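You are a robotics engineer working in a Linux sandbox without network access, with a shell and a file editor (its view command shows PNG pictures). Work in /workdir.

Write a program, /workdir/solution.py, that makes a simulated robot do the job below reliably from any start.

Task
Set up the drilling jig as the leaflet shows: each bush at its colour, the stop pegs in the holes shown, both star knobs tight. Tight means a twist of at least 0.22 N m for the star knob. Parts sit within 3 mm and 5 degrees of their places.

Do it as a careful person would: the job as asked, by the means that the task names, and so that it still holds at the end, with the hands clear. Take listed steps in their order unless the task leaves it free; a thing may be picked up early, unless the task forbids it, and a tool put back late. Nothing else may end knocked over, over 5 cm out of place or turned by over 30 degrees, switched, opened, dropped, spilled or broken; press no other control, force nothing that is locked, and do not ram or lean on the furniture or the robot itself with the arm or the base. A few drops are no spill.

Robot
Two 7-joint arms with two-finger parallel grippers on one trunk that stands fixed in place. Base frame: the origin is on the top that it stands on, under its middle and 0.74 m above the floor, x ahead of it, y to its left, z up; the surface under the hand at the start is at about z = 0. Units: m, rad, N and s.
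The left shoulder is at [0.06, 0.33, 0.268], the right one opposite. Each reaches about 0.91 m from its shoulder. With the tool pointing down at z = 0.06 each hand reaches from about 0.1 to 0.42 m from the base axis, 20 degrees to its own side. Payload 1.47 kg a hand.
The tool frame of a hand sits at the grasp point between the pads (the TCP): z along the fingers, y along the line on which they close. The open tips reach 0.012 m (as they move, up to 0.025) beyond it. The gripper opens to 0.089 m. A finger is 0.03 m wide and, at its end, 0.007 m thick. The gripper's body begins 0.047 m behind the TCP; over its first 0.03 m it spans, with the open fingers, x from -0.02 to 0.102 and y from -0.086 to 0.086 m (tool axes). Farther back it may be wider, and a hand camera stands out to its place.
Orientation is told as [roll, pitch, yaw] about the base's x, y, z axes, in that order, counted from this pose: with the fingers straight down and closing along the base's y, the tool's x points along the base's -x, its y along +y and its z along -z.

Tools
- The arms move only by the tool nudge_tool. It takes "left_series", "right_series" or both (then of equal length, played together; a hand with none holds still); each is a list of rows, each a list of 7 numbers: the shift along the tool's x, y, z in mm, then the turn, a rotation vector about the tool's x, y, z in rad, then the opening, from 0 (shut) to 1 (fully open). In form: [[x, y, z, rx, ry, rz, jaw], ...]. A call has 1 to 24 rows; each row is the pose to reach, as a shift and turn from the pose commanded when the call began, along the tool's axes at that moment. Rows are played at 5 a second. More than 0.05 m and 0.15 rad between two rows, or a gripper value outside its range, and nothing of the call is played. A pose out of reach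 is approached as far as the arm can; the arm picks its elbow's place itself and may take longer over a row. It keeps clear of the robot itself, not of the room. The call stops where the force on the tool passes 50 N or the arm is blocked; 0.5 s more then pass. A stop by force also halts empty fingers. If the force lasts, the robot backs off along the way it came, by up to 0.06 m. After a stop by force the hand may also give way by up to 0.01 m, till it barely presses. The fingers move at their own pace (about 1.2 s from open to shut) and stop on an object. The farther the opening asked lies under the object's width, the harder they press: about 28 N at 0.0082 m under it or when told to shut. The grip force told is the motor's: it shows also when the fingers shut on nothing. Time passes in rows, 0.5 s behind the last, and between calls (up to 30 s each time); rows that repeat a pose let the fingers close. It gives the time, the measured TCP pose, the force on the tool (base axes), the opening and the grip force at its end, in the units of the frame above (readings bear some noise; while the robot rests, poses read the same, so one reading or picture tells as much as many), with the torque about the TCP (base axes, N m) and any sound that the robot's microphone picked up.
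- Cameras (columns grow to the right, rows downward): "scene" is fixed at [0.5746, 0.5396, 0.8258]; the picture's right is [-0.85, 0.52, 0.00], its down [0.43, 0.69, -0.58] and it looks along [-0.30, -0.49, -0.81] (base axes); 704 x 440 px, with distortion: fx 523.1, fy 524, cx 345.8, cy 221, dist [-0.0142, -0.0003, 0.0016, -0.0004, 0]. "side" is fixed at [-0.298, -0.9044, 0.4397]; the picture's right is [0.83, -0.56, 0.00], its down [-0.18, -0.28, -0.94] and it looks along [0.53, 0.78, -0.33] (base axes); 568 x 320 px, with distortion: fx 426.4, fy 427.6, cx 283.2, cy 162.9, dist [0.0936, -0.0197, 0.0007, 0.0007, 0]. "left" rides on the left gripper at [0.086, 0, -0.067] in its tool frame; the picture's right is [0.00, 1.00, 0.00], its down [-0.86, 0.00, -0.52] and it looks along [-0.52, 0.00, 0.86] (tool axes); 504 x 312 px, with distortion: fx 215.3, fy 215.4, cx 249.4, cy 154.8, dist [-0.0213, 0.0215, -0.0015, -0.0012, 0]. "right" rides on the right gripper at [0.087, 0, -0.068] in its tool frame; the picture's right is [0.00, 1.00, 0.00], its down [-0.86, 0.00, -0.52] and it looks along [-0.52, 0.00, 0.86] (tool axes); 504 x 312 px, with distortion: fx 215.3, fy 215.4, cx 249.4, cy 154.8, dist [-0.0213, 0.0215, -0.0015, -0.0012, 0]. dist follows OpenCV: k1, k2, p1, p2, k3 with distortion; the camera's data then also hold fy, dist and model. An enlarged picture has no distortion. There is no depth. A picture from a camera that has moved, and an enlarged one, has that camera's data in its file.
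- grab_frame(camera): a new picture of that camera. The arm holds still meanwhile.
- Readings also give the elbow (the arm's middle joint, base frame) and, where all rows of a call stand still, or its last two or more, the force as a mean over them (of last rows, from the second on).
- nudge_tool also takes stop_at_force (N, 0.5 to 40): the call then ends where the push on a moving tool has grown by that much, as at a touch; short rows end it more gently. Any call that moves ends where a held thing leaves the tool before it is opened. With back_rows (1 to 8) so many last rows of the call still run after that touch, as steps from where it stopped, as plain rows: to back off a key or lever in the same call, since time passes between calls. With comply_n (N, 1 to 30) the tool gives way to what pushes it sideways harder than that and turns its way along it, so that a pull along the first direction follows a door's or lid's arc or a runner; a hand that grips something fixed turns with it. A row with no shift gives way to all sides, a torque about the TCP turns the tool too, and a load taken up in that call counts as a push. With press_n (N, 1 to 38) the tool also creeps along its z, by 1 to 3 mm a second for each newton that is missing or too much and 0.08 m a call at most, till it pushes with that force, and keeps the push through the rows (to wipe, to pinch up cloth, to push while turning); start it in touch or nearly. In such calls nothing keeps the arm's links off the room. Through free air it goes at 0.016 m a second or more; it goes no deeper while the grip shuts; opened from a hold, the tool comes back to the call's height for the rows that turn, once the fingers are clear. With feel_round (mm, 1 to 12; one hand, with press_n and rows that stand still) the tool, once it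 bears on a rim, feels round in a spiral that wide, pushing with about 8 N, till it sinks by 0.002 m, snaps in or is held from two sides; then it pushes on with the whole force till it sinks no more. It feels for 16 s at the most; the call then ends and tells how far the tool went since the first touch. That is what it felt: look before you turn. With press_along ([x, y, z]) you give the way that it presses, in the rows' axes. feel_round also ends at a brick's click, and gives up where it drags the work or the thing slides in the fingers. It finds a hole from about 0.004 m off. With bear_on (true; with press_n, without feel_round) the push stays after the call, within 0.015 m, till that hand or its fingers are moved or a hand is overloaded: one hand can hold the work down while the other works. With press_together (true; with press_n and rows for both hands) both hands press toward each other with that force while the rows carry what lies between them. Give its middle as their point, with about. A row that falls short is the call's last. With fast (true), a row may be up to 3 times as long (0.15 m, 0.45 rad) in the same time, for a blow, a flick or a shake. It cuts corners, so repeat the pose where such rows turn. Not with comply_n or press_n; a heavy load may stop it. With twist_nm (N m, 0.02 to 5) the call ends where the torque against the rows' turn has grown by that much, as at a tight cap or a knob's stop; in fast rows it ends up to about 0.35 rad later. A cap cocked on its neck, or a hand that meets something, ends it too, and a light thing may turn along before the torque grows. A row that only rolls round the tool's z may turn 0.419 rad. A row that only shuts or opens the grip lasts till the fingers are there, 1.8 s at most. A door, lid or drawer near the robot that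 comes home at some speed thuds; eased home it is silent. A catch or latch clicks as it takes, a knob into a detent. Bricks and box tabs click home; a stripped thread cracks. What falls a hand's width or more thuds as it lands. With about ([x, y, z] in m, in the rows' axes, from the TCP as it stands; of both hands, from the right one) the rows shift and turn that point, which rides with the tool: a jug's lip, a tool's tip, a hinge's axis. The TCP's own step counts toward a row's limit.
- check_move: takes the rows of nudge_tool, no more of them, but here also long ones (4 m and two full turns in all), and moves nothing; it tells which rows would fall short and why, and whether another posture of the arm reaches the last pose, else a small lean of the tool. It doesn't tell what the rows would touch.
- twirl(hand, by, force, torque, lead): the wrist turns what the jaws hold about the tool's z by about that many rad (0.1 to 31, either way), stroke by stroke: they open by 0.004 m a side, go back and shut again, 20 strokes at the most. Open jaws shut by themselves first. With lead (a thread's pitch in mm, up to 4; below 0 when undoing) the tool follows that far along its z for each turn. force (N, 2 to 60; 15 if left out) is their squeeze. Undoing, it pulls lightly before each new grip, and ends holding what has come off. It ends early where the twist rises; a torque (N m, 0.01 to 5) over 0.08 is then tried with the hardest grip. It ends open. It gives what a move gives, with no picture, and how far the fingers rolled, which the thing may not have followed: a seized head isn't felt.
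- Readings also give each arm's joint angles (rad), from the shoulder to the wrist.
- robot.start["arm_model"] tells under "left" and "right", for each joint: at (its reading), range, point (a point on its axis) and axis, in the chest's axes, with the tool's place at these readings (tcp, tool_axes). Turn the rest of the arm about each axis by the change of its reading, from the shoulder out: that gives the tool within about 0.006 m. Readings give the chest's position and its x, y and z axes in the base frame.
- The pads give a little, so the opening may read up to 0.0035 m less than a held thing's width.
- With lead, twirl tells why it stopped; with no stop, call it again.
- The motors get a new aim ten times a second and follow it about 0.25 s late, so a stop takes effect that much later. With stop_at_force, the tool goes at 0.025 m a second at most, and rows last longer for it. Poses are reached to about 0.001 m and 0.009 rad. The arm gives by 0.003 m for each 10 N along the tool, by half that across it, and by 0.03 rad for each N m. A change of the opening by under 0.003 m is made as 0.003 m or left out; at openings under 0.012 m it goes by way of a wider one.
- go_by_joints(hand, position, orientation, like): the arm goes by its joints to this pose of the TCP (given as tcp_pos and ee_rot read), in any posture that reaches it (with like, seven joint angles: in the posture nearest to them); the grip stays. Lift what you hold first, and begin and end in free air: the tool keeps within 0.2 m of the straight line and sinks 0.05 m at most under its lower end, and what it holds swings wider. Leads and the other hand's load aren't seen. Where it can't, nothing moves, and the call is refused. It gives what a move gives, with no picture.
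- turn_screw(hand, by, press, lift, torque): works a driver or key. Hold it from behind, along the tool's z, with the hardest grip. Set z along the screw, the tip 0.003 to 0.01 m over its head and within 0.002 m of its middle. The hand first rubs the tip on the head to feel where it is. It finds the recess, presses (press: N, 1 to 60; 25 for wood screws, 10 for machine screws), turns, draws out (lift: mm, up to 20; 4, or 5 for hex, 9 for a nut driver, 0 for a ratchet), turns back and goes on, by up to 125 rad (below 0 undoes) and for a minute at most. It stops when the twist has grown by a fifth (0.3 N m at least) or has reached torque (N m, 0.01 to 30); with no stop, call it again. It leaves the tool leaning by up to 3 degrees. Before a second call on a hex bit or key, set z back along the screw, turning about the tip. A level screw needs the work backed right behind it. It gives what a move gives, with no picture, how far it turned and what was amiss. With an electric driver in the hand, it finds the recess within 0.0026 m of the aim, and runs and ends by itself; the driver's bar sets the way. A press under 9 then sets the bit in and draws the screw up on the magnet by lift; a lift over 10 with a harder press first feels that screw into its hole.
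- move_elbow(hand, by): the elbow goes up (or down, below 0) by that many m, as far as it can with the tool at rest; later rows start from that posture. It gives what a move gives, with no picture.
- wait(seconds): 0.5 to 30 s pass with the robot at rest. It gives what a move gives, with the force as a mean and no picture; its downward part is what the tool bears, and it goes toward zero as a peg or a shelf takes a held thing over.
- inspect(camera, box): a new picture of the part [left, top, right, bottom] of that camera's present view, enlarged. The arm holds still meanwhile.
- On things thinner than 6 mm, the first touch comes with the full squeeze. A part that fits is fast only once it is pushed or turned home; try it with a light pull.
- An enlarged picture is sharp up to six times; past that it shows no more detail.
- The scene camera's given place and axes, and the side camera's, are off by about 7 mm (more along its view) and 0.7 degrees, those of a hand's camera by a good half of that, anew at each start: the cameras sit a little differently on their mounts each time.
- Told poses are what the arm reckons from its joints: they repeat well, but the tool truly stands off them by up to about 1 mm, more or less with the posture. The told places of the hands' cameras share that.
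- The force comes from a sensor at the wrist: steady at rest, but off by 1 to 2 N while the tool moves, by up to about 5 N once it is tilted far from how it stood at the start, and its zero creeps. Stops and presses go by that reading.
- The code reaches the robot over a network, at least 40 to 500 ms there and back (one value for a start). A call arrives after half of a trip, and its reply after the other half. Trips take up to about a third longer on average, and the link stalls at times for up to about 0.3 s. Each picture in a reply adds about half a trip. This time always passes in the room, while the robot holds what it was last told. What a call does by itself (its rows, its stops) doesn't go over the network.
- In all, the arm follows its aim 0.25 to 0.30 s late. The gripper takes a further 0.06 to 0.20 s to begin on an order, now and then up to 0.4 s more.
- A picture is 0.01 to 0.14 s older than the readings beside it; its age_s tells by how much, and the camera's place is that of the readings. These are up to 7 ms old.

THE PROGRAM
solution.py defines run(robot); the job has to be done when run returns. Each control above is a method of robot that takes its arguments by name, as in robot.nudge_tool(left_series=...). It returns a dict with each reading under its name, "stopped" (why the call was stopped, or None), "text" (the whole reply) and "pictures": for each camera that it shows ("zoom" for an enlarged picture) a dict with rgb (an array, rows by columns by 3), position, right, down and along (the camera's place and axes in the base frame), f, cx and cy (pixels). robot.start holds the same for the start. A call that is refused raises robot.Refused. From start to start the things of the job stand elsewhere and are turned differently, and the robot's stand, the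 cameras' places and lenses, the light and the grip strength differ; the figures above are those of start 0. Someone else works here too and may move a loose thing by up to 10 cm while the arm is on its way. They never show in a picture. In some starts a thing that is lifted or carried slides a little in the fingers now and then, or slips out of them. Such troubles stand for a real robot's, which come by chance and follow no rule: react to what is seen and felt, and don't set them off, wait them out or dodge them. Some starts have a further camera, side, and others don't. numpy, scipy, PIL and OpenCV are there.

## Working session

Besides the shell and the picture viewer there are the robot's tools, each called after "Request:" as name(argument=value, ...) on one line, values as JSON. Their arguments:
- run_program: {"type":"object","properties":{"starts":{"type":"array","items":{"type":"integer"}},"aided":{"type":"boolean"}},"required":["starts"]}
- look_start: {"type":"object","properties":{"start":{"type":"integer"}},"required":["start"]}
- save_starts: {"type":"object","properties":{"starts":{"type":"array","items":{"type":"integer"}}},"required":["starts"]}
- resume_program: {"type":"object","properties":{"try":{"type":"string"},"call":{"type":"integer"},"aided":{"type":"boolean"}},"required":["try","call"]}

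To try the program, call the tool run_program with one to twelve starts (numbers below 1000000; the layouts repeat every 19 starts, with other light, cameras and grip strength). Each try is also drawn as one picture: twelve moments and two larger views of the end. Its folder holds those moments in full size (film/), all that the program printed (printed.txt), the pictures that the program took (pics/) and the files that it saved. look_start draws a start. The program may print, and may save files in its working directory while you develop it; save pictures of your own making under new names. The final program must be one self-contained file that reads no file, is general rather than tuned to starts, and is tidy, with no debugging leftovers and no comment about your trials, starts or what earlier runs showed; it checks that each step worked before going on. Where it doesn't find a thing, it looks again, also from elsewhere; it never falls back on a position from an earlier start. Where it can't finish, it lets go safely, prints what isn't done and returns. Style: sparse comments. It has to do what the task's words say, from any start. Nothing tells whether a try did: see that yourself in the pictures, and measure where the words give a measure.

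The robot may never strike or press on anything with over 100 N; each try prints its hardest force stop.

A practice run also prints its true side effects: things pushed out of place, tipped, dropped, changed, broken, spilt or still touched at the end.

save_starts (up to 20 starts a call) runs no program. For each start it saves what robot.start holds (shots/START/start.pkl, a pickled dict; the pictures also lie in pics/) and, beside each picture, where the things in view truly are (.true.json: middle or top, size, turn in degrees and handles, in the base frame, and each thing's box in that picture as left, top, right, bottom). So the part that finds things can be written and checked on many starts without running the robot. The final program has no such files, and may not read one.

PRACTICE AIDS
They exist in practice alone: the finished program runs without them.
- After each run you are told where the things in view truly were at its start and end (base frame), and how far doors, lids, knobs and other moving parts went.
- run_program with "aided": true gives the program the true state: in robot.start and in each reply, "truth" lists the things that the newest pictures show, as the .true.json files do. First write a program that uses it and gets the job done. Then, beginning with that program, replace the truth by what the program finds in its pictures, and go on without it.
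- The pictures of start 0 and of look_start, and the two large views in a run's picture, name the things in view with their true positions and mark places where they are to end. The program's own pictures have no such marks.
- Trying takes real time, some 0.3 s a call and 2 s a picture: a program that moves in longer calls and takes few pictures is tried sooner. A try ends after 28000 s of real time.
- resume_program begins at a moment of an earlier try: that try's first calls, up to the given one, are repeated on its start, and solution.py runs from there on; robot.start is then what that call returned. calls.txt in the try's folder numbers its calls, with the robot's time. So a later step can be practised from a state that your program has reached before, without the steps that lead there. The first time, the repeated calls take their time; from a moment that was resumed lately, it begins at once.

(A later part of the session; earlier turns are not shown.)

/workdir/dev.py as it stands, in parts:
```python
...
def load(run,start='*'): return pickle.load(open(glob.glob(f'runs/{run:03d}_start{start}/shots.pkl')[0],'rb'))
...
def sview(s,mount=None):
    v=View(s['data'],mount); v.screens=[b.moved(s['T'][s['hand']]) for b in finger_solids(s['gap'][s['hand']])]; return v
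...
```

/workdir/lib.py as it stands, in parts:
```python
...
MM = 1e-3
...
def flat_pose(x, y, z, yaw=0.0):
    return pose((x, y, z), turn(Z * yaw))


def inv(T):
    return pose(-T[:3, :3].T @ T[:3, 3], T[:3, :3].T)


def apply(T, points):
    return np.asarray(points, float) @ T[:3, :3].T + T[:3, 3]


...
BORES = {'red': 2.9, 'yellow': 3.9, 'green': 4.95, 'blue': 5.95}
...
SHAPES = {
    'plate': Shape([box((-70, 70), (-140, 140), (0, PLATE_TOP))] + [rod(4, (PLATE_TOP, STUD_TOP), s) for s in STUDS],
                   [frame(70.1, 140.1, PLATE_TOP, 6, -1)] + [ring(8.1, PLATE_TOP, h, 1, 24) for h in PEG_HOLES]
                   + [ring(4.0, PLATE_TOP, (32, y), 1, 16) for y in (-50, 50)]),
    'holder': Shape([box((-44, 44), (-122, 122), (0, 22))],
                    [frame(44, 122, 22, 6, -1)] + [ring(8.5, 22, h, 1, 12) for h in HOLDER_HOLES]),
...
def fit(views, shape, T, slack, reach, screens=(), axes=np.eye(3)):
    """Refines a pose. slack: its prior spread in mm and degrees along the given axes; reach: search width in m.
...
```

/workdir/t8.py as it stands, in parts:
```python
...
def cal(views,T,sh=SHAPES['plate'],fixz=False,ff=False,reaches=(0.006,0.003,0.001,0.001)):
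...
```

```bash
cd /workdir && cat > t9.py <<'E'
from t8 import *
NAMES = {'pinned fence': ('fence', 18.5), 'riser block': ('riser', 15), 'guide bar': ('bar', 7), 'wide washer': ('washer', 1.25), 'star knob': ('knob', 12.5), 'brass stop peg': ('peg', 16), **{c + ' drill bush': (c, 13.25) for c in BORES}}
runs=[(9,4),(10,23),(10,42),(10,61),(10,80)]
out={}
for run,st in runs:
    S=load(run,st)
    for variant in ('free','fixz','f'):
        M={};K={}
        for side in ('left','right'):
            V=[sview(s) for s in S if s['hand']==side and 'calibrate' in s['tag']]
            M[side],T,mad,K[side]=cal(V,flat_pose(0.355,0.05,0),fixz=variant=='fixz',ff=variant=='f')
            print(run,st,variant,side,M[side][:3,3]*1e3,T[:3,3]*1e3,'mad %.3f'%mad,'f %.1f'%K[side])
        for i,s in enumerate(S):
            if 'measure_held' not in s['tag']: continue
            tool=s['T'][s['hand']]; v=sview(s,M[s['hand']]); v.f=v.f*(1+K[s['hand']]*1e-3)
            c=[t for t in s['truth'] if t['name'] in NAMES and np.linalg.norm(np.array(t['centre'])-apply(tool,[0,0,0.025]))<0.03 and t['tilt']<3]
            if not c: continue
            t=c[0]; kind,h=NAMES[t['name']]
            if kind in('fence','bar'): continue
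            T0=flat_pose(*t['centre'][:2],t['centre'][2]-h*MM,np.radians(t['yaw']))
            T,sc=fit([v],SHAPES[kind],T0,(3,3,3,0,0,3),3*MM)
            out.setdefault((variant,kind if kind not in BORES else 'bush'),[]).append(np.r_[tool[:3,:3].T@(T-T0)[:3,3]*1e3,apply(inv(tool),T[:3,3])[1]*1e3,sc])
for k,a in sorted(out.items()): a=np.array(a); print(k,len(a),a.mean(0),a.std(0))
E
time python3 t9.py
```

```text
9 4 free left [-1.694  4.426 -7.889] [355.518  50.112  -0.958] mad 0.206 f 0.0
9 4 free right [-3.229  3.082  1.312] [355.23   50.625  -0.928] mad 0.198 f 0.0
9 4 fixz left [-1.691  5.08  -8.755] [355.49   50.113   0.   ] mad 0.215 f 0.0
9 4 fixz right [-3.209  3.698  0.451] [355.205  50.621   0.   ] mad 0.200 f 0.0
9 4 f left [-1.693  4.442 -8.088] [355.518  50.111  -1.013] mad 0.207 f 1.2
9 4 f right [-3.223  3.14   0.864] [355.227  50.625  -1.02 ] mad 0.189 f 2.7
10 23 free left [ 5.838  0.07  -3.375] [355.15   50.354  -1.272] mad 0.196 f 0.0
10 23 free right [ -1.321   0.044 -10.083] [354.713  50.291  -1.012] mad 0.180 f 0.0
10 23 fixz left [ 5.854  0.927 -4.543] [355.116  50.356   0.   ] mad 0.219 f 0.0
10 23 fixz right [ -1.302   0.728 -11.03 ] [354.685  50.278   0.   ] mad 0.200 f 0.0
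10 23 f left [ 5.855  0.119 -3.931] [355.15   50.351  -1.409] mad 0.188 f 3.4
10 23 f right [ -1.319   0.09  -10.482] [354.713  50.29   -1.09 ] mad 0.181 f 2.3
10 42 free left [1.33  2.778 6.468] [355.725  50.269  -1.13 ] mad 0.268 f 0.0
10 42 free right [1.837 2.107 3.467] [355.315  50.827  -0.706] mad 0.186 f 0.0
10 42 fixz left [1.335 3.533 5.428] [355.692  50.267   0.   ] mad 0.281 f 0.0
10 42 fixz right [1.844 2.58  2.816] [355.295  50.827   0.   ] mad 0.197 f 0.0
10 42 f left [1.334 2.821 5.942] [355.725  50.274  -1.293] mad 0.271 f 3.4
10 42 f right [1.836 2.12  3.332] [355.315  50.826  -0.739] mad 0.186 f 0.8
10 61 free left [ 7.184 -0.921 -6.545] [355.615  49.22   -0.214] mad 0.332 f 0.0
10 61 free right [ 3.399 -3.591 -7.635] [356.083  51.413  -0.983] mad 0.285 f 0.0
10 61 fixz left [ 7.191 -0.776 -6.741] [355.61   49.217   0.   ] mad 0.331 f 0.0
10 61 fixz right [ 3.432 -2.915 -8.565] [356.055  51.405   0.   ] mad 0.313 f 0.0
10 61 f left [ 7.205 -0.883 -7.194] [355.612  49.222  -0.405] mad 0.319 f 4.0
10 61 f right [ 3.406 -3.58  -7.72 ] [356.083  51.414  -0.998] mad 0.285 f 0.5
10 80 free left [-3.735  0.385  4.315] [354.624  50.313  -1.279] mad 0.229 f 0.0
10 80 free right [-5.277 -1.743 -0.33 ] [354.433  50.337  -0.572] mad 0.242 f 0.0
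10 80 fixz left [-3.704  1.217  3.143] [354.587  50.299   0.   ] mad 0.232 f 0.0
10 80 fixz right [-5.265 -1.362 -0.868] [354.418  50.334   0.   ] mad 0.243 f 0.0
10 80 f left [-3.742  0.415  4.001] [354.623  50.311  -1.364] mad 0.228 f 2.0
10 80 f right [-5.303 -1.674 -1.215] [354.435  50.332  -0.766] mad 0.228 f 5.3
('f', 'bush') 46 [-0.825  0.031  1.182  0.527  0.647] [0.634 0.415 0.568 0.141 0.055]
('f', 'knob') 20 [-0.061 -0.052  0.42   0.519  0.767] [0.486 0.286 0.536 0.119 0.016]
('f', 'peg') 22 [-0.246 -0.149  1.422  0.602  0.577] [1.05  0.415 1.027 0.191 0.041]
('f', 'riser') 24 [-0.701 -0.111  0.992  0.278  0.583] [0.596 0.469 0.627 0.233 0.038]
('fixz', 'bush') 46 [-0.872  0.044  0.497  0.539  0.65 ] [0.628 0.411 0.499 0.142 0.055]
('fixz', 'knob') 20 [-0.127 -0.04  -0.255  0.53   0.767] [0.477 0.284 0.434 0.115 0.016]
('fixz', 'peg') 22 [-0.19  -0.132  0.676  0.619  0.575] [1.046 0.408 0.831 0.18  0.043]
('fixz', 'riser') 24 [-0.768 -0.117  0.185  0.271  0.584] [0.619 0.471 0.703 0.234 0.032]
('free', 'bush') 46 [-0.843  0.031  1.253  0.527  0.644] [0.642 0.415 0.551 0.141 0.056]
('free', 'knob') 20 [-0.083 -0.051  0.505  0.519  0.768] [0.495 0.286 0.494 0.119 0.017]
('free', 'peg') 22 [-0.225 -0.147  1.464  0.604  0.571] [1.037 0.416 0.995 0.191 0.043]
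('free', 'riser') 24 [-0.657 -0.102  1.012  0.287  0.582] [0.648 0.471 0.664 0.229 0.035]
real	0m16.789s
user	0m29.775s
sys	0m0.272s
```

```bash
cd /workdir && ls && wc -l src/*.py exp/*.py && cat mk
```

```text
__pycache__
dev.py
exp
lib.py
mk
pics
runs
sheet.py
shots
solution.py
src
start0
t1.py
t2.py
t3.py
t4.py
t5.py
t6.py
t7.py
t8.py
t9.py
tmp
   13 src/00_head.py
  107 src/10_geom.py
  101 src/12_solids.py
  109 src/14_parts.py
    5 src/16_leaflet_geom.py
   54 src/20_chain.py
  148 src/22_arm.py
  134 src/24_room.py
   97 src/30_fit.py
   70 src/50_handle.py
   66 exp/base.py
   33 exp/e1.py
   42 exp/e2.py
   33 exp/e3.py
  116 exp/e4.py
  147 exp/e5.py
  159 exp/e6.py
   29 exp/e6r.py
   51 exp/trace.py
 1514 total
#!/bin/bash
cd /workdir
python3 - "$@" <<'PY'
import sys,glob
parts=[open(f).read().strip('\n') for f in sorted(glob.glob('src/*.py'))]
open('lib.py','w').write('\n\n\n'.join(parts)+'\n')
parts+=[open(f).read().strip('\n') for f in sys.argv[1:]]
open('solution.py','w').write('\n\n\n'.join(parts)+'\n')
PY
python3 -m py_compile solution.py && wc -l solution.py
```

```bash
cd /workdir && cat src/00_head.py src/10_geom.py src/12_solids.py src/14_parts.py src/16_leaflet_geom.py
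```

```text
"""Sets up the drilling jig as its leaflet shows. Lengths are in metres, poses are 4x4 matrices."""
import functools
import itertools

import cv2
import numpy as np
from scipy import ndimage
from scipy.optimize import least_squares
from scipy.spatial.transform import Rotation

MM = 1e-3
X, Y, Z = np.eye(3)
DOWN = np.diag([-1.0, 1.0, -1.0])
# ---------------------------------------------------------------- geometry

def unit(v):
    v = np.asarray(v, float)
    return v / (np.linalg.norm(v, axis=-1, keepdims=True) + 1e-12)


def wrap(angle, period=2 * np.pi):
    return (angle + period / 2) % period - period / 2


def turn(vector):
    return cv2.Rodrigues(np.asarray(vector, float))[0]


def turn_of(R):
    return Rotation.from_matrix(R).as_rotvec()


def pose(p=(0, 0, 0), R=None):
    T = np.eye(4)
    T[:3, 3] = p
    if R is not None:
        T[:3, :3] = R
    return T


def flat_pose(x, y, z, yaw=0.0):
    return pose((x, y, z), turn(Z * yaw))


def inv(T):
    return pose(-T[:3, :3].T @ T[:3, 3], T[:3, :3].T)


def apply(T, points):
    return np.asarray(points, float) @ T[:3, :3].T + T[:3, 3]


def shifted(T, by):
    return pose(T[:3, 3] + by, T[:3, :3])


def yaw_of(T):
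    return np.arctan2(T[1, 0], T[0, 0])


def tilt_of(T):
    return np.arccos(np.clip(T[2, 2], -1, 1))


def between(A, B):
    """Distance and angle between two poses."""
    return np.linalg.norm(B[:3, 3] - A[:3, 3]), np.linalg.norm(turn_of(A[:3, :3].T @ B[:3, :3]))


def blend(A, B, s):
    return pose(A[:3, 3] + s * (B[:3, 3] - A[:3, 3]), A[:3, :3] @ turn(s * turn_of(A[:3, :3].T @ B[:3, :3])))


def tool_down(yaw, pitch=0.0):
    return turn(Z * yaw) @ turn(Y * pitch) @ DOWN


class View:
    """A picture with its camera. The camera's pose is the told one times the mount's correction."""

    def __init__(self, data, mount=None):
        self.rgb = np.asarray(data['rgb'])
        self.height, self.width = self.rgb.shape[:2]
        u, _, vt = np.linalg.svd(np.column_stack([data['right'], data['down'], data['along']]))
        self.told = pose(data['position'], u @ vt)
        self.mount = np.eye(4) if mount is None else mount
        self.f = np.array([data['f'], data.get('fy', data['f'])])
        self.centre = np.array([data['cx'], data['cy']], float)
        self.dist = np.asarray(data.get('dist', np.zeros(5)), float)

    @property
    def T(self):
        return self.told @ self.mount

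    def _distort(self, n):
        k1, k2, p1, p2, k3 = self.dist
        x, y = n[..., 0], n[..., 1]
        r2 = np.minimum(x * x + y * y, 2.5)
        g = 1 + r2 * (k1 + r2 * (k2 + r2 * k3))
        return np.stack([x * g + 2 * p1 * x * y + p2 * (r2 + 2 * x * x),
                         y * g + p1 * (r2 + 2 * y * y) + 2 * p2 * x * y], -1)

    def project(self, points):
        c = apply(inv(self.T), points)
        n = c[..., :2] / np.maximum(c[..., 2:], 1e-4)
        return (self._distort(n) if self.dist.any() else n) * self.f + self.centre

    def rays(self, pixels):
        seen = (np.asarray(pixels, float) - self.centre) / self.f
        n = seen
        for _ in range(6 if self.dist.any() else 0):
            n = n + seen - self._distort(n)
        return unit(np.concatenate([n, np.ones(n.shape[:-1] + (1,))], -1) @ self.T[:3, :3].T)

    def on_level(self, pixels, z):
        d, eye = self.rays(pixels), self.T[:3, 3]
        return eye + d * ((z - eye[2]) / np.minimum(d[..., 2:], -1e-3))

    def inside(self, pixels, margin=0):
        return ((pixels >= margin) & (pixels <= np.array([self.width, self.height]) - 1 - margin)).all(-1)
class Solid:
    """A box, or a cylinder along its z (round)."""

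    def __init__(self, T, half, round=False):
        self.T, self.half, self.round = T, np.asarray(half, float), round

    def moved(self, T):
        return Solid(T @ self.T, self.half, self.round)

    def distance(self, points):
        p = (points - self.T[:3, 3]) @ self.T[:3, :3]
        if self.round:
            d = np.stack([np.hypot(p[..., 0], p[..., 1]), np.abs(p[..., 2])], -1) - self.half[1:]
        else:
            d = np.abs(p) - self.half
        return np.linalg.norm(np.maximum(d, 0), axis=-1) + np.minimum(d.max(-1), 0)

    def hides(self, eye, points, grow=0.0):
        back = inv(self.T)
        o = apply(back, eye)
        d = apply(back, points) - o
        d[np.abs(d) < 1e-9] = 1e-9
        half = self.half + grow
        a, b = (-half - o) / d, (half - o) / d
        enter, leave = np.minimum(a, b).max(-1), np.maximum(a, b).min(-1)
        if self.round:
            dd = (d[..., :2] ** 2).sum(-1)
            mid = -(d[..., :2] @ o[:2]) / dd
            room = mid ** 2 - (o[:2] @ o[:2] - half[0] ** 2) / dd
            span = np.where(room > 0, np.sqrt(np.abs(room)), -1)
            enter, leave = np.maximum(enter, mid - span), np.minimum(leave, mid + span)
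        return (enter < leave) & (enter < 1) & (leave > 0)

    def surface(self, step):
        along = [np.linspace(-h, h, max(2, int(2 * h / step) + 2)) for h in self.half]
        if self.round:
            angles = np.linspace(0, 2 * np.pi, max(10, int(6.3 * self.half[0] / step)), endpoint=False)
            rim = self.half[0] * np.column_stack([np.cos(angles), np.sin(angles)])
            p = np.array([[*xy, z] for z in along[2] for xy in rim] + [[0, 0, z] for z in along[2][[0, -1]]])
        else:
            p = np.stack(np.meshgrid(*along), -1).reshape(-1, 3)
            p = p[(np.abs(p) > self.half - 1e-9).any(1)]
        return apply(self.T, p)


def box(x, y, z):
    """A box from its three ranges in mm."""
    r = np.array([x, y, z], float) * MM
    return Solid(pose(r.mean(1)), np.abs(r[:, 1] - r[:, 0]) / 2)


def rod(radius, z, at=(0, 0)):
    """An upright cylinder, in mm."""
    return Solid(pose(np.array([*at, (z[0] + z[1]) / 2]) * MM), np.array([radius, radius, (z[1] - z[0]) / 2]) * MM, True)


def outline(corners, step, dark=0, closed=True):
    """Edge samples (point, tangent, dark) along a polygon in mm; dark is 1 where its inside is the darker side."""
    c = np.array(corners, float) * MM
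    rows = []
    for a, b in zip(c, np.roll(c, -1, 0) if closed else c[1:]):
        n = max(1, round(np.linalg.norm(b - a) / (step * MM)))
        rows += [[*(a + (b - a) * (i + 0.5) / n), *unit(b - a), dark] for i in range(n)]
    return np.array(rows)


def ring(radius, z, at=(0, 0), dark=0, n=36):
    a = (np.arange(n) + 0.5) * 2 * np.pi / n
    c, s = np.cos(a), np.sin(a)
    return np.column_stack([(at[0] + radius * c) * MM, (at[1] + radius * s) * MM, np.full(n, z * MM),
                            -s, c, np.zeros(n), np.full(n, dark)])


def frame(half_x, half_y, z, step, dark=0):
    return outline([(-half_x, -half_y, z), (half_x, -half_y, z), (half_x, half_y, z), (-half_x, half_y, z)], step, dark)


def posts(half_x, half_y, z, step):
    return np.vstack([outline([(i * half_x, j * half_y, z[0]), (i * half_x, j * half_y, z[1])], step, closed=False)
                      for i in (-1, 1) for j in (-1, 1)])


class Shape:
    """A part's solids and visible edges in its own frame; barrels are rods whose outlines show."""

    def __init__(self, solids, edges, barrels=()):
        self.solids, self.edges, self.barrels = solids, np.vstack(edges), barrels

    def seen_from(self, eye):
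        rows = [self.edges]
        for b in self.barrels:
            to_eye, r = (eye - b.T[:3, 3])[:2], b.half[0]
            if np.linalg.norm(to_eye) > 3 * r:
                swing = np.arccos(r / np.linalg.norm(to_eye))
                for a in np.arctan2(to_eye[1], to_eye[0]) + np.array([-swing, swing]):
                    rows.append([[*(b.T[:3, 3] + [r * np.cos(a), r * np.sin(a), z]), 0, 0, 1, 0]
                                 for z in np.linspace(-0.8, 0.8, 7) * b.half[2]])
        rows = np.vstack(rows)
        for s in self.solids:
            rows = rows[~s.hides(eye, rows[:, :3], -0.15 * MM)]
        return rows
# ---------------------------------------------------------------- the parts, in mm; z is up as assembled

PLATE_TOP, BAR_TOP, STUD_TOP = 18.0, 62.0, 73.0
STUDS = [(10, 100), (10, -100)]
PEG_HOLES = [(-42, y) for y in (80, 40, 0, -40, -80)]
BUSH_HOLES = [(0, y) for y in (54, 18, -18, -54)]
HOLDER_HOLES = [(-24, y) for y in range(-100, 101, 40)]
BORES = {'red': 2.9, 'yellow': 3.9, 'green': 4.95, 'blue': 5.95}


def star(radius, lobe, z):
    a = np.arange(72) * np.pi / 36
    r = radius + lobe * np.cos(6 * a)
    return outline(np.column_stack([r * np.cos(a), r * np.sin(a), np.full(72, z)]), 99)


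def bush_shape(bore):
    head, shank = rod(11, (13.5, 26.1)), rod(7.8, (0, 13.5))
    return Shape([rod(10.5, (13.5, 26.5)), head, shank],
                 [ring(10.5, 26.5), ring(bore, 26.5, dark=1), ring(11, 13.7), ring(7.7, 0, n=24), ring(bore, 0, n=24)],
                 [head, shank])


def peg_shape():
    head, shank = rod(11, (14, 32)), rod(7.8, (0, 14))
    return Shape([head, shank], [ring(11, 32, n=48), ring(11, 14), ring(7.5, 0, n=24)], [head, shank])


def fence_shape():
    pins = [rod(3.8, (0, 13), (0, y)) for y in (-50, 50)]
    ends = [outline([(-9, y, 13), (9, y, 13), (9, y, 37), (-9, y, 37)], 1.5) for y in (-75, 75)]
    sides = [outline([(x, -75, z), (x, 75, z)], 4, closed=False) for x in (-9, 9) for z in (13, 37)]
    return Shape([box((-9, 9), (-75, 75), (13, 37))] + pins, ends + sides, pins)


SHAPES = {
    'plate': Shape([box((-70, 70), (-140, 140), (0, PLATE_TOP))] + [rod(4, (PLATE_TOP, STUD_TOP), s) for s in STUDS],
                   [frame(70.1, 140.1, PLATE_TOP, 6, -1)] + [ring(8.1, PLATE_TOP, h, 1, 24) for h in PEG_HOLES]
                   + [ring(4.0, PLATE_TOP, (32, y), 1, 16) for y in (-50, 50)]),
    'holder': Shape([box((-44, 44), (-122, 122), (0, 22))],
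                    [frame(44, 122, 22, 6, -1)] + [ring(8.5, 22, h, 1, 12) for h in HOLDER_HOLES]),
    'fence': fence_shape(),
    'riser': Shape([box((-18, 18), (-18, 18), (0, 30))],
                   [frame(18, 18, 30, 2), ring(4.5, 30, dark=1), frame(18, 18, 0, 5), posts(18, 18, (0, 30), 5),
                    ring(4.5, 0, dark=1)]),
    'bar': Shape([box((-19, 19), (-120, 120), (0, 14))],
                 [frame(19, 120, 14, 4)] + [ring(8.2, 14, h) for h in BUSH_HOLES]
                 + [ring(4.5, 14, (0, y), n=20) for y in (-100, 100)]),
    'washer': Shape([rod(12, (0, 2.5))], [ring(12, 2.5, n=48), ring(4.3, 2.5)]),
    'knob': Shape([rod(17, (12, 25)), rod(8, (0, 12))],
                  [ring(8.1, 25, dark=-1), ring(4.25, 25, dark=1), star(17.4, 1.9, 24.4)]),
    'peg': peg_shape(),
    **{colour: bush_shape(bore) for colour, bore in BORES.items()},
}


class Thing:
    def __init__(self, kind, T, score=1.0):
        self.kind, self.T, self.score = kind, T, score
        self.shape = SHAPES[kind]
        self.fitted = False

    def solids(self, T=None):
        own = [rod(20, (12, 25)), rod(8, (0, 12))] if self.kind == 'knob' else self.shape.solids
        return [s.moved(self.T if T is None else T) for s in own]

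    @property
    def middle(self):
        return apply(self.T, self.shape.solids[0].T[:3, 3])


# ---------------------------------------------------------------- the robot's hand

FULL_GAP = 0.0888


def tip_reach(gap):
    """How far the fingertips reach beyond the TCP; the fingers swing on a link."""
    return np.sqrt(0.055 ** 2 - (gap / 2 - 0.009) ** 2) - 0.0299


def finger_solids(gap):
    h, tip = gap / 2 / MM, tip_reach(gap) / MM
    parts = [((-16, 16), (h, h + 7), (tip - 42, tip)), ((-9, 9), (h + 6, h + 13), (tip - 45, tip - 10)),
             ((-16, 16), (h, h + 21), (tip - 70, tip - 42)), ((-9, 9), (h + 20, h + 34), (tip - 80, tip - 53)),
             ((-9, 9), (h + 33, min(h + 52, 87)), (tip - 95, tip - 63))]
    return [box(x, side * np.array(y), z) for x, y, z in parts for side in (-1, 1)]


HAND_BODY = [box((-24, 33), (-55, 55), (-87, -47)), box((-38, 39), (-55, 55), (-165, -87)),
             box((-58, -30), (-28, 28), (-126, -86)), box((75, 114), (-15, 15), (-104, -66)),
             box((38, 80), (-7, 7), (-132, -96))]
HAND_POINTS = np.vstack([s.surface(0.011) for s in HAND_BODY])
CAMERA = pose((0.086, 0, -0.067), turn(Y * -0.5431) @ turn(Z * np.pi / 2))


@functools.lru_cache(maxsize=None)
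def finger_points(gap_mm):
    return np.vstack([s.surface(0.004 if i < 4 else 0.008) for i, s in enumerate(finger_solids(gap_mm * MM))])


def clearance(points, solids, cap=0.05):
    """The least distance from points to solids, told up to cap."""
    low, high = points.min(0), points.max(0)
    middle, radius = (low + high) / 2, np.linalg.norm(high - low) / 2
    for s in solids:
        if s.distance(middle) - radius < cap:
            cap = min(cap, s.distance(points).min())
    return cap
LEAFLET_LEAN = np.radians(28.0)
# The leaflet's frame lies at the middle of its lower edge; in SHEET, x runs up the sheet and y to its left.
SHEET = pose(R=turn(Y * (LEAFLET_LEAN - np.pi / 2)))
LEAFLET_SOLIDS = [box((0, 300), (-212, 212), (-10, 1)).moved(SHEET), box((60, 200), (-212, 212), (0, 110)),
                  box((115, 200), (-212, 212), (0, 215))]
```

```bash
cd /workdir && cat src/20_chain.py src/22_arm.py src/24_room.py
```

```text
# ---------------------------------------------------------------- kinematics

class Chain:
    """One arm's joints, from the robot's own description."""

    def __init__(self, model, chest):
        self.at, self.limits = np.array(model['at']), np.array(model['range'])
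        self.points, self.axes = apply(chest, model['point']), unit(model['axis']) @ chest[:3, :3].T
        u, _, vt = np.linalg.svd(np.array(model['tool_axes']).T)
        self.tool = chest @ pose(model['tcp'], u @ vt)
        self.base = self.points[0] * [1, 1, 0]

    def forward(self, q):
        R, t = np.eye(3), np.zeros(3)
        points, axes = np.empty((7, 3)), np.empty((7, 3))
        for i in range(7):
            points[i], axes[i] = R @ self.points[i] + t, R @ self.axes[i]
            R = R @ turn(self.axes[i] * (q[i] - self.at[i]))
            t = points[i] - R @ self.points[i]
        return pose(t, R) @ self.tool, points, axes

    def solve(self, T, q, wish=None, steps=40):
        """Joint angles for a pose, reached from q, or None. wish: a joint and the angle that it should have."""
        q = np.array(q, float)
        for i in range(steps):
            now, points, axes = self.forward(q)
            miss = np.r_[T[:3, 3] - now[:3, 3], 0.25 * cv2.Rodrigues(T[:3, :3] @ now[:3, :3].T)[0].ravel()]
            J = np.vstack([np.cross(axes, now[:3, 3] - points).T, 0.25 * axes.T])
            back = J.T @ np.linalg.inv(J @ J.T + 2e-5 * np.eye(6))
            step = back @ miss
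            if wish is not None and i < steps - 8:
                j, angle = wish
                free = (np.eye(7) - back @ J)[j]
                step += free * (angle - q[j] - step[j]) / (free[j] + 0.02)
            if np.linalg.norm(miss) < 3e-4 and np.abs(step).max() < 0.01:
                return q
            q += step * min(1, 0.4 / np.abs(step).max())
        return None

    def margin(self, q):
        return np.minimum(q - self.limits[:, 0], self.limits[:, 1] - q)

    def posture(self, T, twist=0.0):
        """An elbow-up posture for a pose, or None. A twisted forearm brings the hand nearer to its own base."""
        wrist = T[:3, 3] - 0.247 * T[:3, 2] - self.base
        heading = np.arctan2(wrist[1], wrist[0]) * self.axes[0, 2]
        far = np.clip(np.hypot(*wrist[:2]) / 0.7, 0, 1)
        q = np.array([heading, 1.8 * far - 0.7, 0, 3.3 - 2.3 * far, twist, 0.6 * np.cos(twist), 0])
        q[6] = np.sign(self.axes[6] @ self.tool[:3, 2]) * np.arctan2(*(self.forward(q)[0][:3, :3].T @ T[:3, 0])[1::-1])
        q = self.solve(T, q, (4, twist) if twist else (2, 0.0))
        if q is None:
            return None
        q[[0, 2, 4, 6]] = wrap(q[[0, 2, 4, 6]])
        return q if self.margin(q).min() > 0.0 else None
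# ---------------------------------------------------------------- moving and looking

class Trouble(Exception):
    """A step that did not work."""


class Refusal(Trouble):
    """A call that the robot would not make; nothing has moved."""


def subdivide(start, poses, step=0.045, swing=0.135):
    out = []
    for end in poses:
        distance, angle = between(start, end)
        n = max(1, int(np.ceil(max(distance / step, angle / swing))))
        out += [blend(start, end, (i + 1) / n) for i in range(n)]
        start = end
    return out


class Arm:
    def __init__(self, robot, state, side):
        self.robot, self.state, self.side = robot, state, side
        chest = pose(state['chest position'], np.array(state['chest axes']).T)
        self.chain = Chain(state['arm_model'][side], chest)
        self.base = self.chain.base
        self.lens = state['pictures'][side]
        self.camera = inv(self.T) @ View(self.lens).told
        self.mount = np.eye(4)
        self.opening = FULL_GAP
        self.held = self.grasp = None
        self.aim = self.T

    @property
    def T(self):
        angles = self.state[self.side + '_ee_rot']
        return pose(self.state[self.side + '_tcp_pos'], Rotation.from_euler('xyz', angles).as_matrix() @ DOWN)

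    @property
    def q(self):
        return np.array(self.state[self.side + '_joint angles'])

    @property
    def gap(self):
        return self.state[self.side + '_finger_gap']

    @property
    def force(self):
        return np.array(self.state[self.side + '_contact_force'])

    def call(self, name, **arguments):
        try:
            reply = getattr(self.robot, name)(**arguments)
        except self.robot.Refused as refusal:
            raise Refusal(f'{name} was refused: {refusal}')
        self.state.update({k: v for k, v in reply.items() if k != 'pictures'})
        return reply

    def rows(self, poses):
        back, jaw = inv(self.aim), float(np.clip(self.opening / FULL_GAP, 0, 1))
        steps = [back @ T for T in poses]
        return {self.side + '_series': [[*map(float, D[:3, 3] / MM), *map(float, turn_of(D[:3, :3])), jaw] for D in steps]}

    def aimed_at(self, T, stopped):
        """Keeps track of the commanded pose, which rows start from."""
        distance, angle = between(T, self.T)
        self.aim = self.T if stopped or distance > 1.6 * MM or angle > 0.016 else T

    def nudge(self, poses, **options):
        reply = self.call('nudge_tool', **self.rows(poses), **options)
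        self.aimed_at(poses[-1], reply['stopped'])
        return reply

    def follow(self, poses, step=0.045, swing=0.135, **options):
        """Goes through the poses on straight lines. Returns why it was stopped, or None."""
        rest = subdivide(self.aim, poses, step, swing)
        while rest:
            n = max(1, min(next((i for i, T in enumerate(rest) if between(self.aim, T)[1] > 2.9), 24), 24))
            stopped = self.nudge(rest[:n], **options)['stopped']
            rest = rest[n:]
            if stopped or (rest and between(self.aim, rest[0])[0] > step + 0.02):
                return stopped or 'fell short'
            rest = subdivide(self.aim, rest[:1], step + 0.004, swing + 0.01) + rest[1:]
        return None

    def set_gap(self, gap):
        self.opening = gap
        self.nudge([self.aim] * 2)

    def reaches(self, poses):
        """Asks the robot whether it can follow these poses from where it stands."""
        try:
            return 'fall short' not in self.call('check_move', **self.rows(poses))['text']
        except Refusal:
            return False

    def go_by_joints(self, T, q):
        angles = Rotation.from_matrix(T[:3, :3] @ DOWN).as_euler('xyz')
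        stopped = self.call('go_by_joints', hand=self.side, position=T[:3, 3].tolist(), orientation=angles.tolist(),
                            like=[float(a) for a in q])['stopped']
        self.aimed_at(T, stopped)
        return stopped

    def polar(self, T):
        """A pose as seen from the arm's base: heading, radius, height, lean (2) and twist (0: camera outward)."""
        x, y, z = T[:3, 3] - self.base
        heading = np.arctan2(y, x)
        R = turn(-Z * heading) @ T[:3, :3]
        lean = unit(np.cross(-Z, R[:, 2])) * np.arccos(np.clip(-R[2, 2], -1, 1))
        return np.array([heading, np.hypot(x, y), z, *lean[:2], yaw_of(turn(-lean) @ R)])

    def from_polar(self, heading, radius, height, lean_x=0.0, lean_y=0.0, twist=0.0):
        R = turn(Z * heading)
        return pose(self.base + R @ [radius, 0, height], R @ turn([lean_x, lean_y, 0]) @ tool_down(np.pi + twist))

    def view_from(self, T):
        """The view that the camera would have at this tool pose."""
        view = View(self.lens, self.mount)
        view.told = T @ self.camera
        return view

    def look(self, points=None, most=6.0):
        """A picture, enlarged round the given points."""
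        whole = self.view_from(self.T)
        size = np.array([whole.width, whole.height])
        if points is not None:
            pixels = np.clip(whole.project(points), 0, size)
            half = size / 2 * np.clip((np.ptp(pixels, axis=0) / size).max(), 1 / most, 1)
            middle = np.clip((pixels.min(0) + pixels.max(0)) / 2, half, size - half)
        if points is None or half[0] > 0.47 * size[0]:
            data = self.call('grab_frame', camera=self.side)['pictures'][self.side]
        else:
            corners = [int(round(v)) for v in (*(middle - half), *(middle + half))]
            data = self.call('inspect', camera=self.side, box=corners)['pictures']['zoom']
        view = View(data, self.mount)
        view.tool = view.told @ inv(self.camera)
        view.screens = [s.moved(view.tool) for s in finger_solids(self.gap)]
        return view

    def links(self, q):
        """Points that lie within 0.05 of the skin of the upper arm, elbow, forearm and wrist."""
        T, p, axes = self.chain.forward(q)
        over = p[6] - 0.11 * T[:3, 2]
        along = unit(axes[4] * np.sign(axes[4] @ (p[4] - p[3])))
        line = [p[1], p[2], p[3], p[4] - 0.28 * along, p[4], over, p[6]]
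        wide = [(p[3], axes[3] * 0.065), (p[4] - 0.28 * along, axes[3] * 0.055), (p[4], axes[5] * 0.04)]
        pairs = list(zip(line, line[1:])) + [(c - d, c + d) for c, d in wide]
        return np.vstack([np.linspace(a, b, 5) for a, b in pairs])
# ---------------------------------------------------------------- the room, and ways through it

POLE = [rod(45, (0, 60)), box((-110, 60), (-32, 32), (45, 115)),
        Solid(pose((-0.105, 0, 0.45), turn(Y * -0.27)), (0.024, 0.024, 0.37), True)]
TABLE = box((-2000, 2000), (-2000, 2000), (-500, 0))


class Room:
    """What is known to stand on the bench, and the two arms."""

    def __init__(self, robot):
        state = dict(robot.start)
        self.arms = [Arm(robot, state, side) for side in ('left', 'right')]
        self.things, self.plate, self.leaflet, self.fixtures = [], None, None, []

    def other(self, arm):
        return self.arms[arm is self.arms[0]]

    def tall(self):
        """The leaflet and the walls; until they are found, wherever they may be."""
        if self.plate is None:
            return POLE + [box((620, 2000), (-2000, 2000), (0, 2000)), box((-2000, 2000), (500, 2000), (0, 2000)),
                           box((380, 800), (-700, 700), (0, 270))]
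        walls = [box((385, 2000), (-2000, 2000), (0, 2000)), box((-2000, 2000), (675, 2000), (0, 2000))]
        card = [box((110, 400), (-330, 330), (0, 270)).moved(self.plate.T)] if self.leaflet is None else \
            [s.moved(self.leaflet) for s in LEAFLET_SOLIDS]
        return POLE + card + [s.moved(self.plate.T) for s in walls]

    def solids(self, without=()):
        held = [arm.held for arm in self.arms]
        low = [s for t in self.things if t not in without and t not in held for s in t.solids()]
        bases = [s.moved(pose(arm.base)) for arm in self.arms for s in (rod(66, (0, 30)), rod(56, (0, 330)))]
        return [TABLE] + self.tall() + self.fixtures + low + bases

    def hand_points(self, arm, gap=None, load=True):
        points = [HAND_POINTS, finger_points(round((arm.gap if gap is None else gap) / MM))]
        if load and arm.held:
            points += [s.surface(0.008) for s in arm.held.solids(arm.grasp)]
        return np.vstack(points)

    def arm_is_clear(self, arm, q):
        return clearance(arm.links(q)[5:], [TABLE] + self.tall(), 0.07) > 0.06

    def line_is_clear(self, start, end, points, solids):
        least = min(0.01, *(clearance(apply(T, points), solids) - 0.001 for T in (start, end)))
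        return all(clearance(apply(T, points), solids) >= least for T in subdivide(start, [end], 0.015, 0.08))

    def swing_is_clear(self, arm, q0, q1, points, solids):
        """Whether the hand and arm stay in free air, and near the straight line, while the joints go from q0 to q1."""
        steps = np.linspace(q0, q1, int(np.abs(q1 - q0).max() / 0.08) + 3)
        poses = [arm.chain.forward(q)[0] for q in steps]
        path = np.array([T[:3, 3] for T in poses])
        off_line = np.linalg.norm(np.cross(path - path[0], unit(path[-1] - path[0])), axis=1).max()
        if off_line > 0.16 or path[:, 2].min() < min(path[0, 2], path[-1, 2]) - 0.035:
            return False
        tall = [TABLE] + self.tall()
        room = min(0.06, *(clearance(arm.links(q)[5:], tall, 0.07) - 0.003 for q in (q0, q1)))
        least = min(0.03, *(clearance(apply(T, points), solids) - 0.004 for T in (poses[0], poses[-1])))
        return least > 0.006 and all(clearance(apply(T, points), solids) >= least for T in poses) \
            and all(clearance(arm.links(q)[5:], tall, 0.07) >= room for q in steps)

    def route(self, arm, goal):
        """Legs (pose, joint angles or None for a straight line) that lead to the goal; None if there is no way."""
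        solids, points = self.solids(), self.hand_points(arm, max(arm.gap, arm.opening))[::2]
        here, there = arm.polar(arm.T), arm.polar(goal)
        distance, angle = between(arm.T, goal)
        if distance < 0.13 and angle < 0.5 and abs(here[5] - there[5]) < 1 \
                and self.line_is_clear(arm.T, goal, points, solids) and arm.reaches([goal]):
            return [(goal, None)]
        for radius, height in itertools.product((None, 0.3), (0.0, 0.15, 0.22, 0.34, 0.42)):
            up, over = (shifted(T, Z * max(0.0, height - T[2, 3])) for T in (arm.T, goal))
            stops = [over]
            if radius:
                middle = (here + there) / 2
                stops.insert(0, arm.from_polar(middle[0], radius, max(height, middle[2]), twist=middle[5]))
            angles = [arm.chain.solve(up, arm.q)] + [self.posture(arm, T) for T in stops]
            if any(q is None for q in angles) or (not height and min(here[2], there[2]) < 0.11):
                continue
            if (self.line_is_clear(arm.T, up, points, solids) and self.line_is_clear(over, goal, points, solids)
                    and all(self.swing_is_clear(arm, a, b, points, solids) for a, b in zip(angles, angles[1:]))
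                    and (height <= here[2] or arm.reaches([up]))):
                return [(up, None)] * bool(height > here[2]) + list(zip(stops, angles[1:])) \
                    + [(goal, None)] * bool(height > there[2])
        return None

    def travel(self, arm, goal, alone=True):
        """Takes the hand to the goal through free air. False if there is no way."""
        if alone:
            self.park(self.other(arm))
        legs = self.route(arm, goal)
        for T, q in legs or []:
            try:
                stopped = arm.follow([T]) if q is None else arm.go_by_joints(T, q)
            except Refusal:
                return False
            if stopped:
                raise Trouble(f'the {arm.side} arm was stopped on its way: {stopped}')
        return bool(legs) and between(arm.T, goal)[0] < 0.01

    def park(self, arm):
        rest = arm.from_polar(0.0, 0.22, 0.56)
        if between(arm.T, rest)[0] < 0.01 or self.travel(arm, rest, alone=False):
            return
        arm.follow([shifted(arm.T, Z * max(0.0, 0.38 - arm.T[2, 3]))])
        arm.go_by_joints(rest, arm.chain.posture(rest))

    def posture(self, arm, T):
        """A posture for the pose with room to spare at its joints and round its links, or None."""
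        q = arm.chain.posture(T)
        if q is None or (arm.chain.margin(q) < [0.1, 0.1, 0.1, 0.03, 0.1, 0.1, 0.25]).any():
            return None
        return q if self.arm_is_clear(arm, q) else None

    def in_sight(self, eye, point, solids):
        return not any(s.hides(eye, np.array([point]))[0] for s in solids)

    def vantages(self, arm, point, distance, cost, pitches=(0.0, 0.2, 0.4, 0.54)):
        """Tool poses from which the camera sees the point, cheapest first; cost takes the way from point to camera."""
        heading = arm.polar(pose(point))[0]
        solids, points = self.solids(), self.hand_points(arm)[::3]
        screens = self.tall() + solids[-4:]
        options = []
        for twist, pitch in itertools.product(np.linspace(-2.4, 2.4, 13), pitches):
            R = tool_down(heading + np.pi + twist, pitch)
            back = -R @ arm.camera[:3, :3] @ unit([0, -0.12, 1])
            T = pose(point + distance * back - R @ arm.camera[:3, 3], R)
            options.append((cost(back, R) + 0.03 * abs(arm.polar(T)[5] - arm.polar(arm.T)[5]), len(options), T, back))
        for _, _, T, back in sorted(options):
            if (self.in_sight(point + distance * back, point + 0.01 * back, screens)
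                    and clearance(apply(T, points), solids) > 0.025 and self.posture(arm, T) is not None):
                yield T

    def go_to_see(self, arm, point, distance, cost=lambda back, R: 1 - back[2], **options):
        return any(self.travel(arm, T) for T in itertools.islice(self.vantages(arm, point, distance, cost, **options), 5))
```

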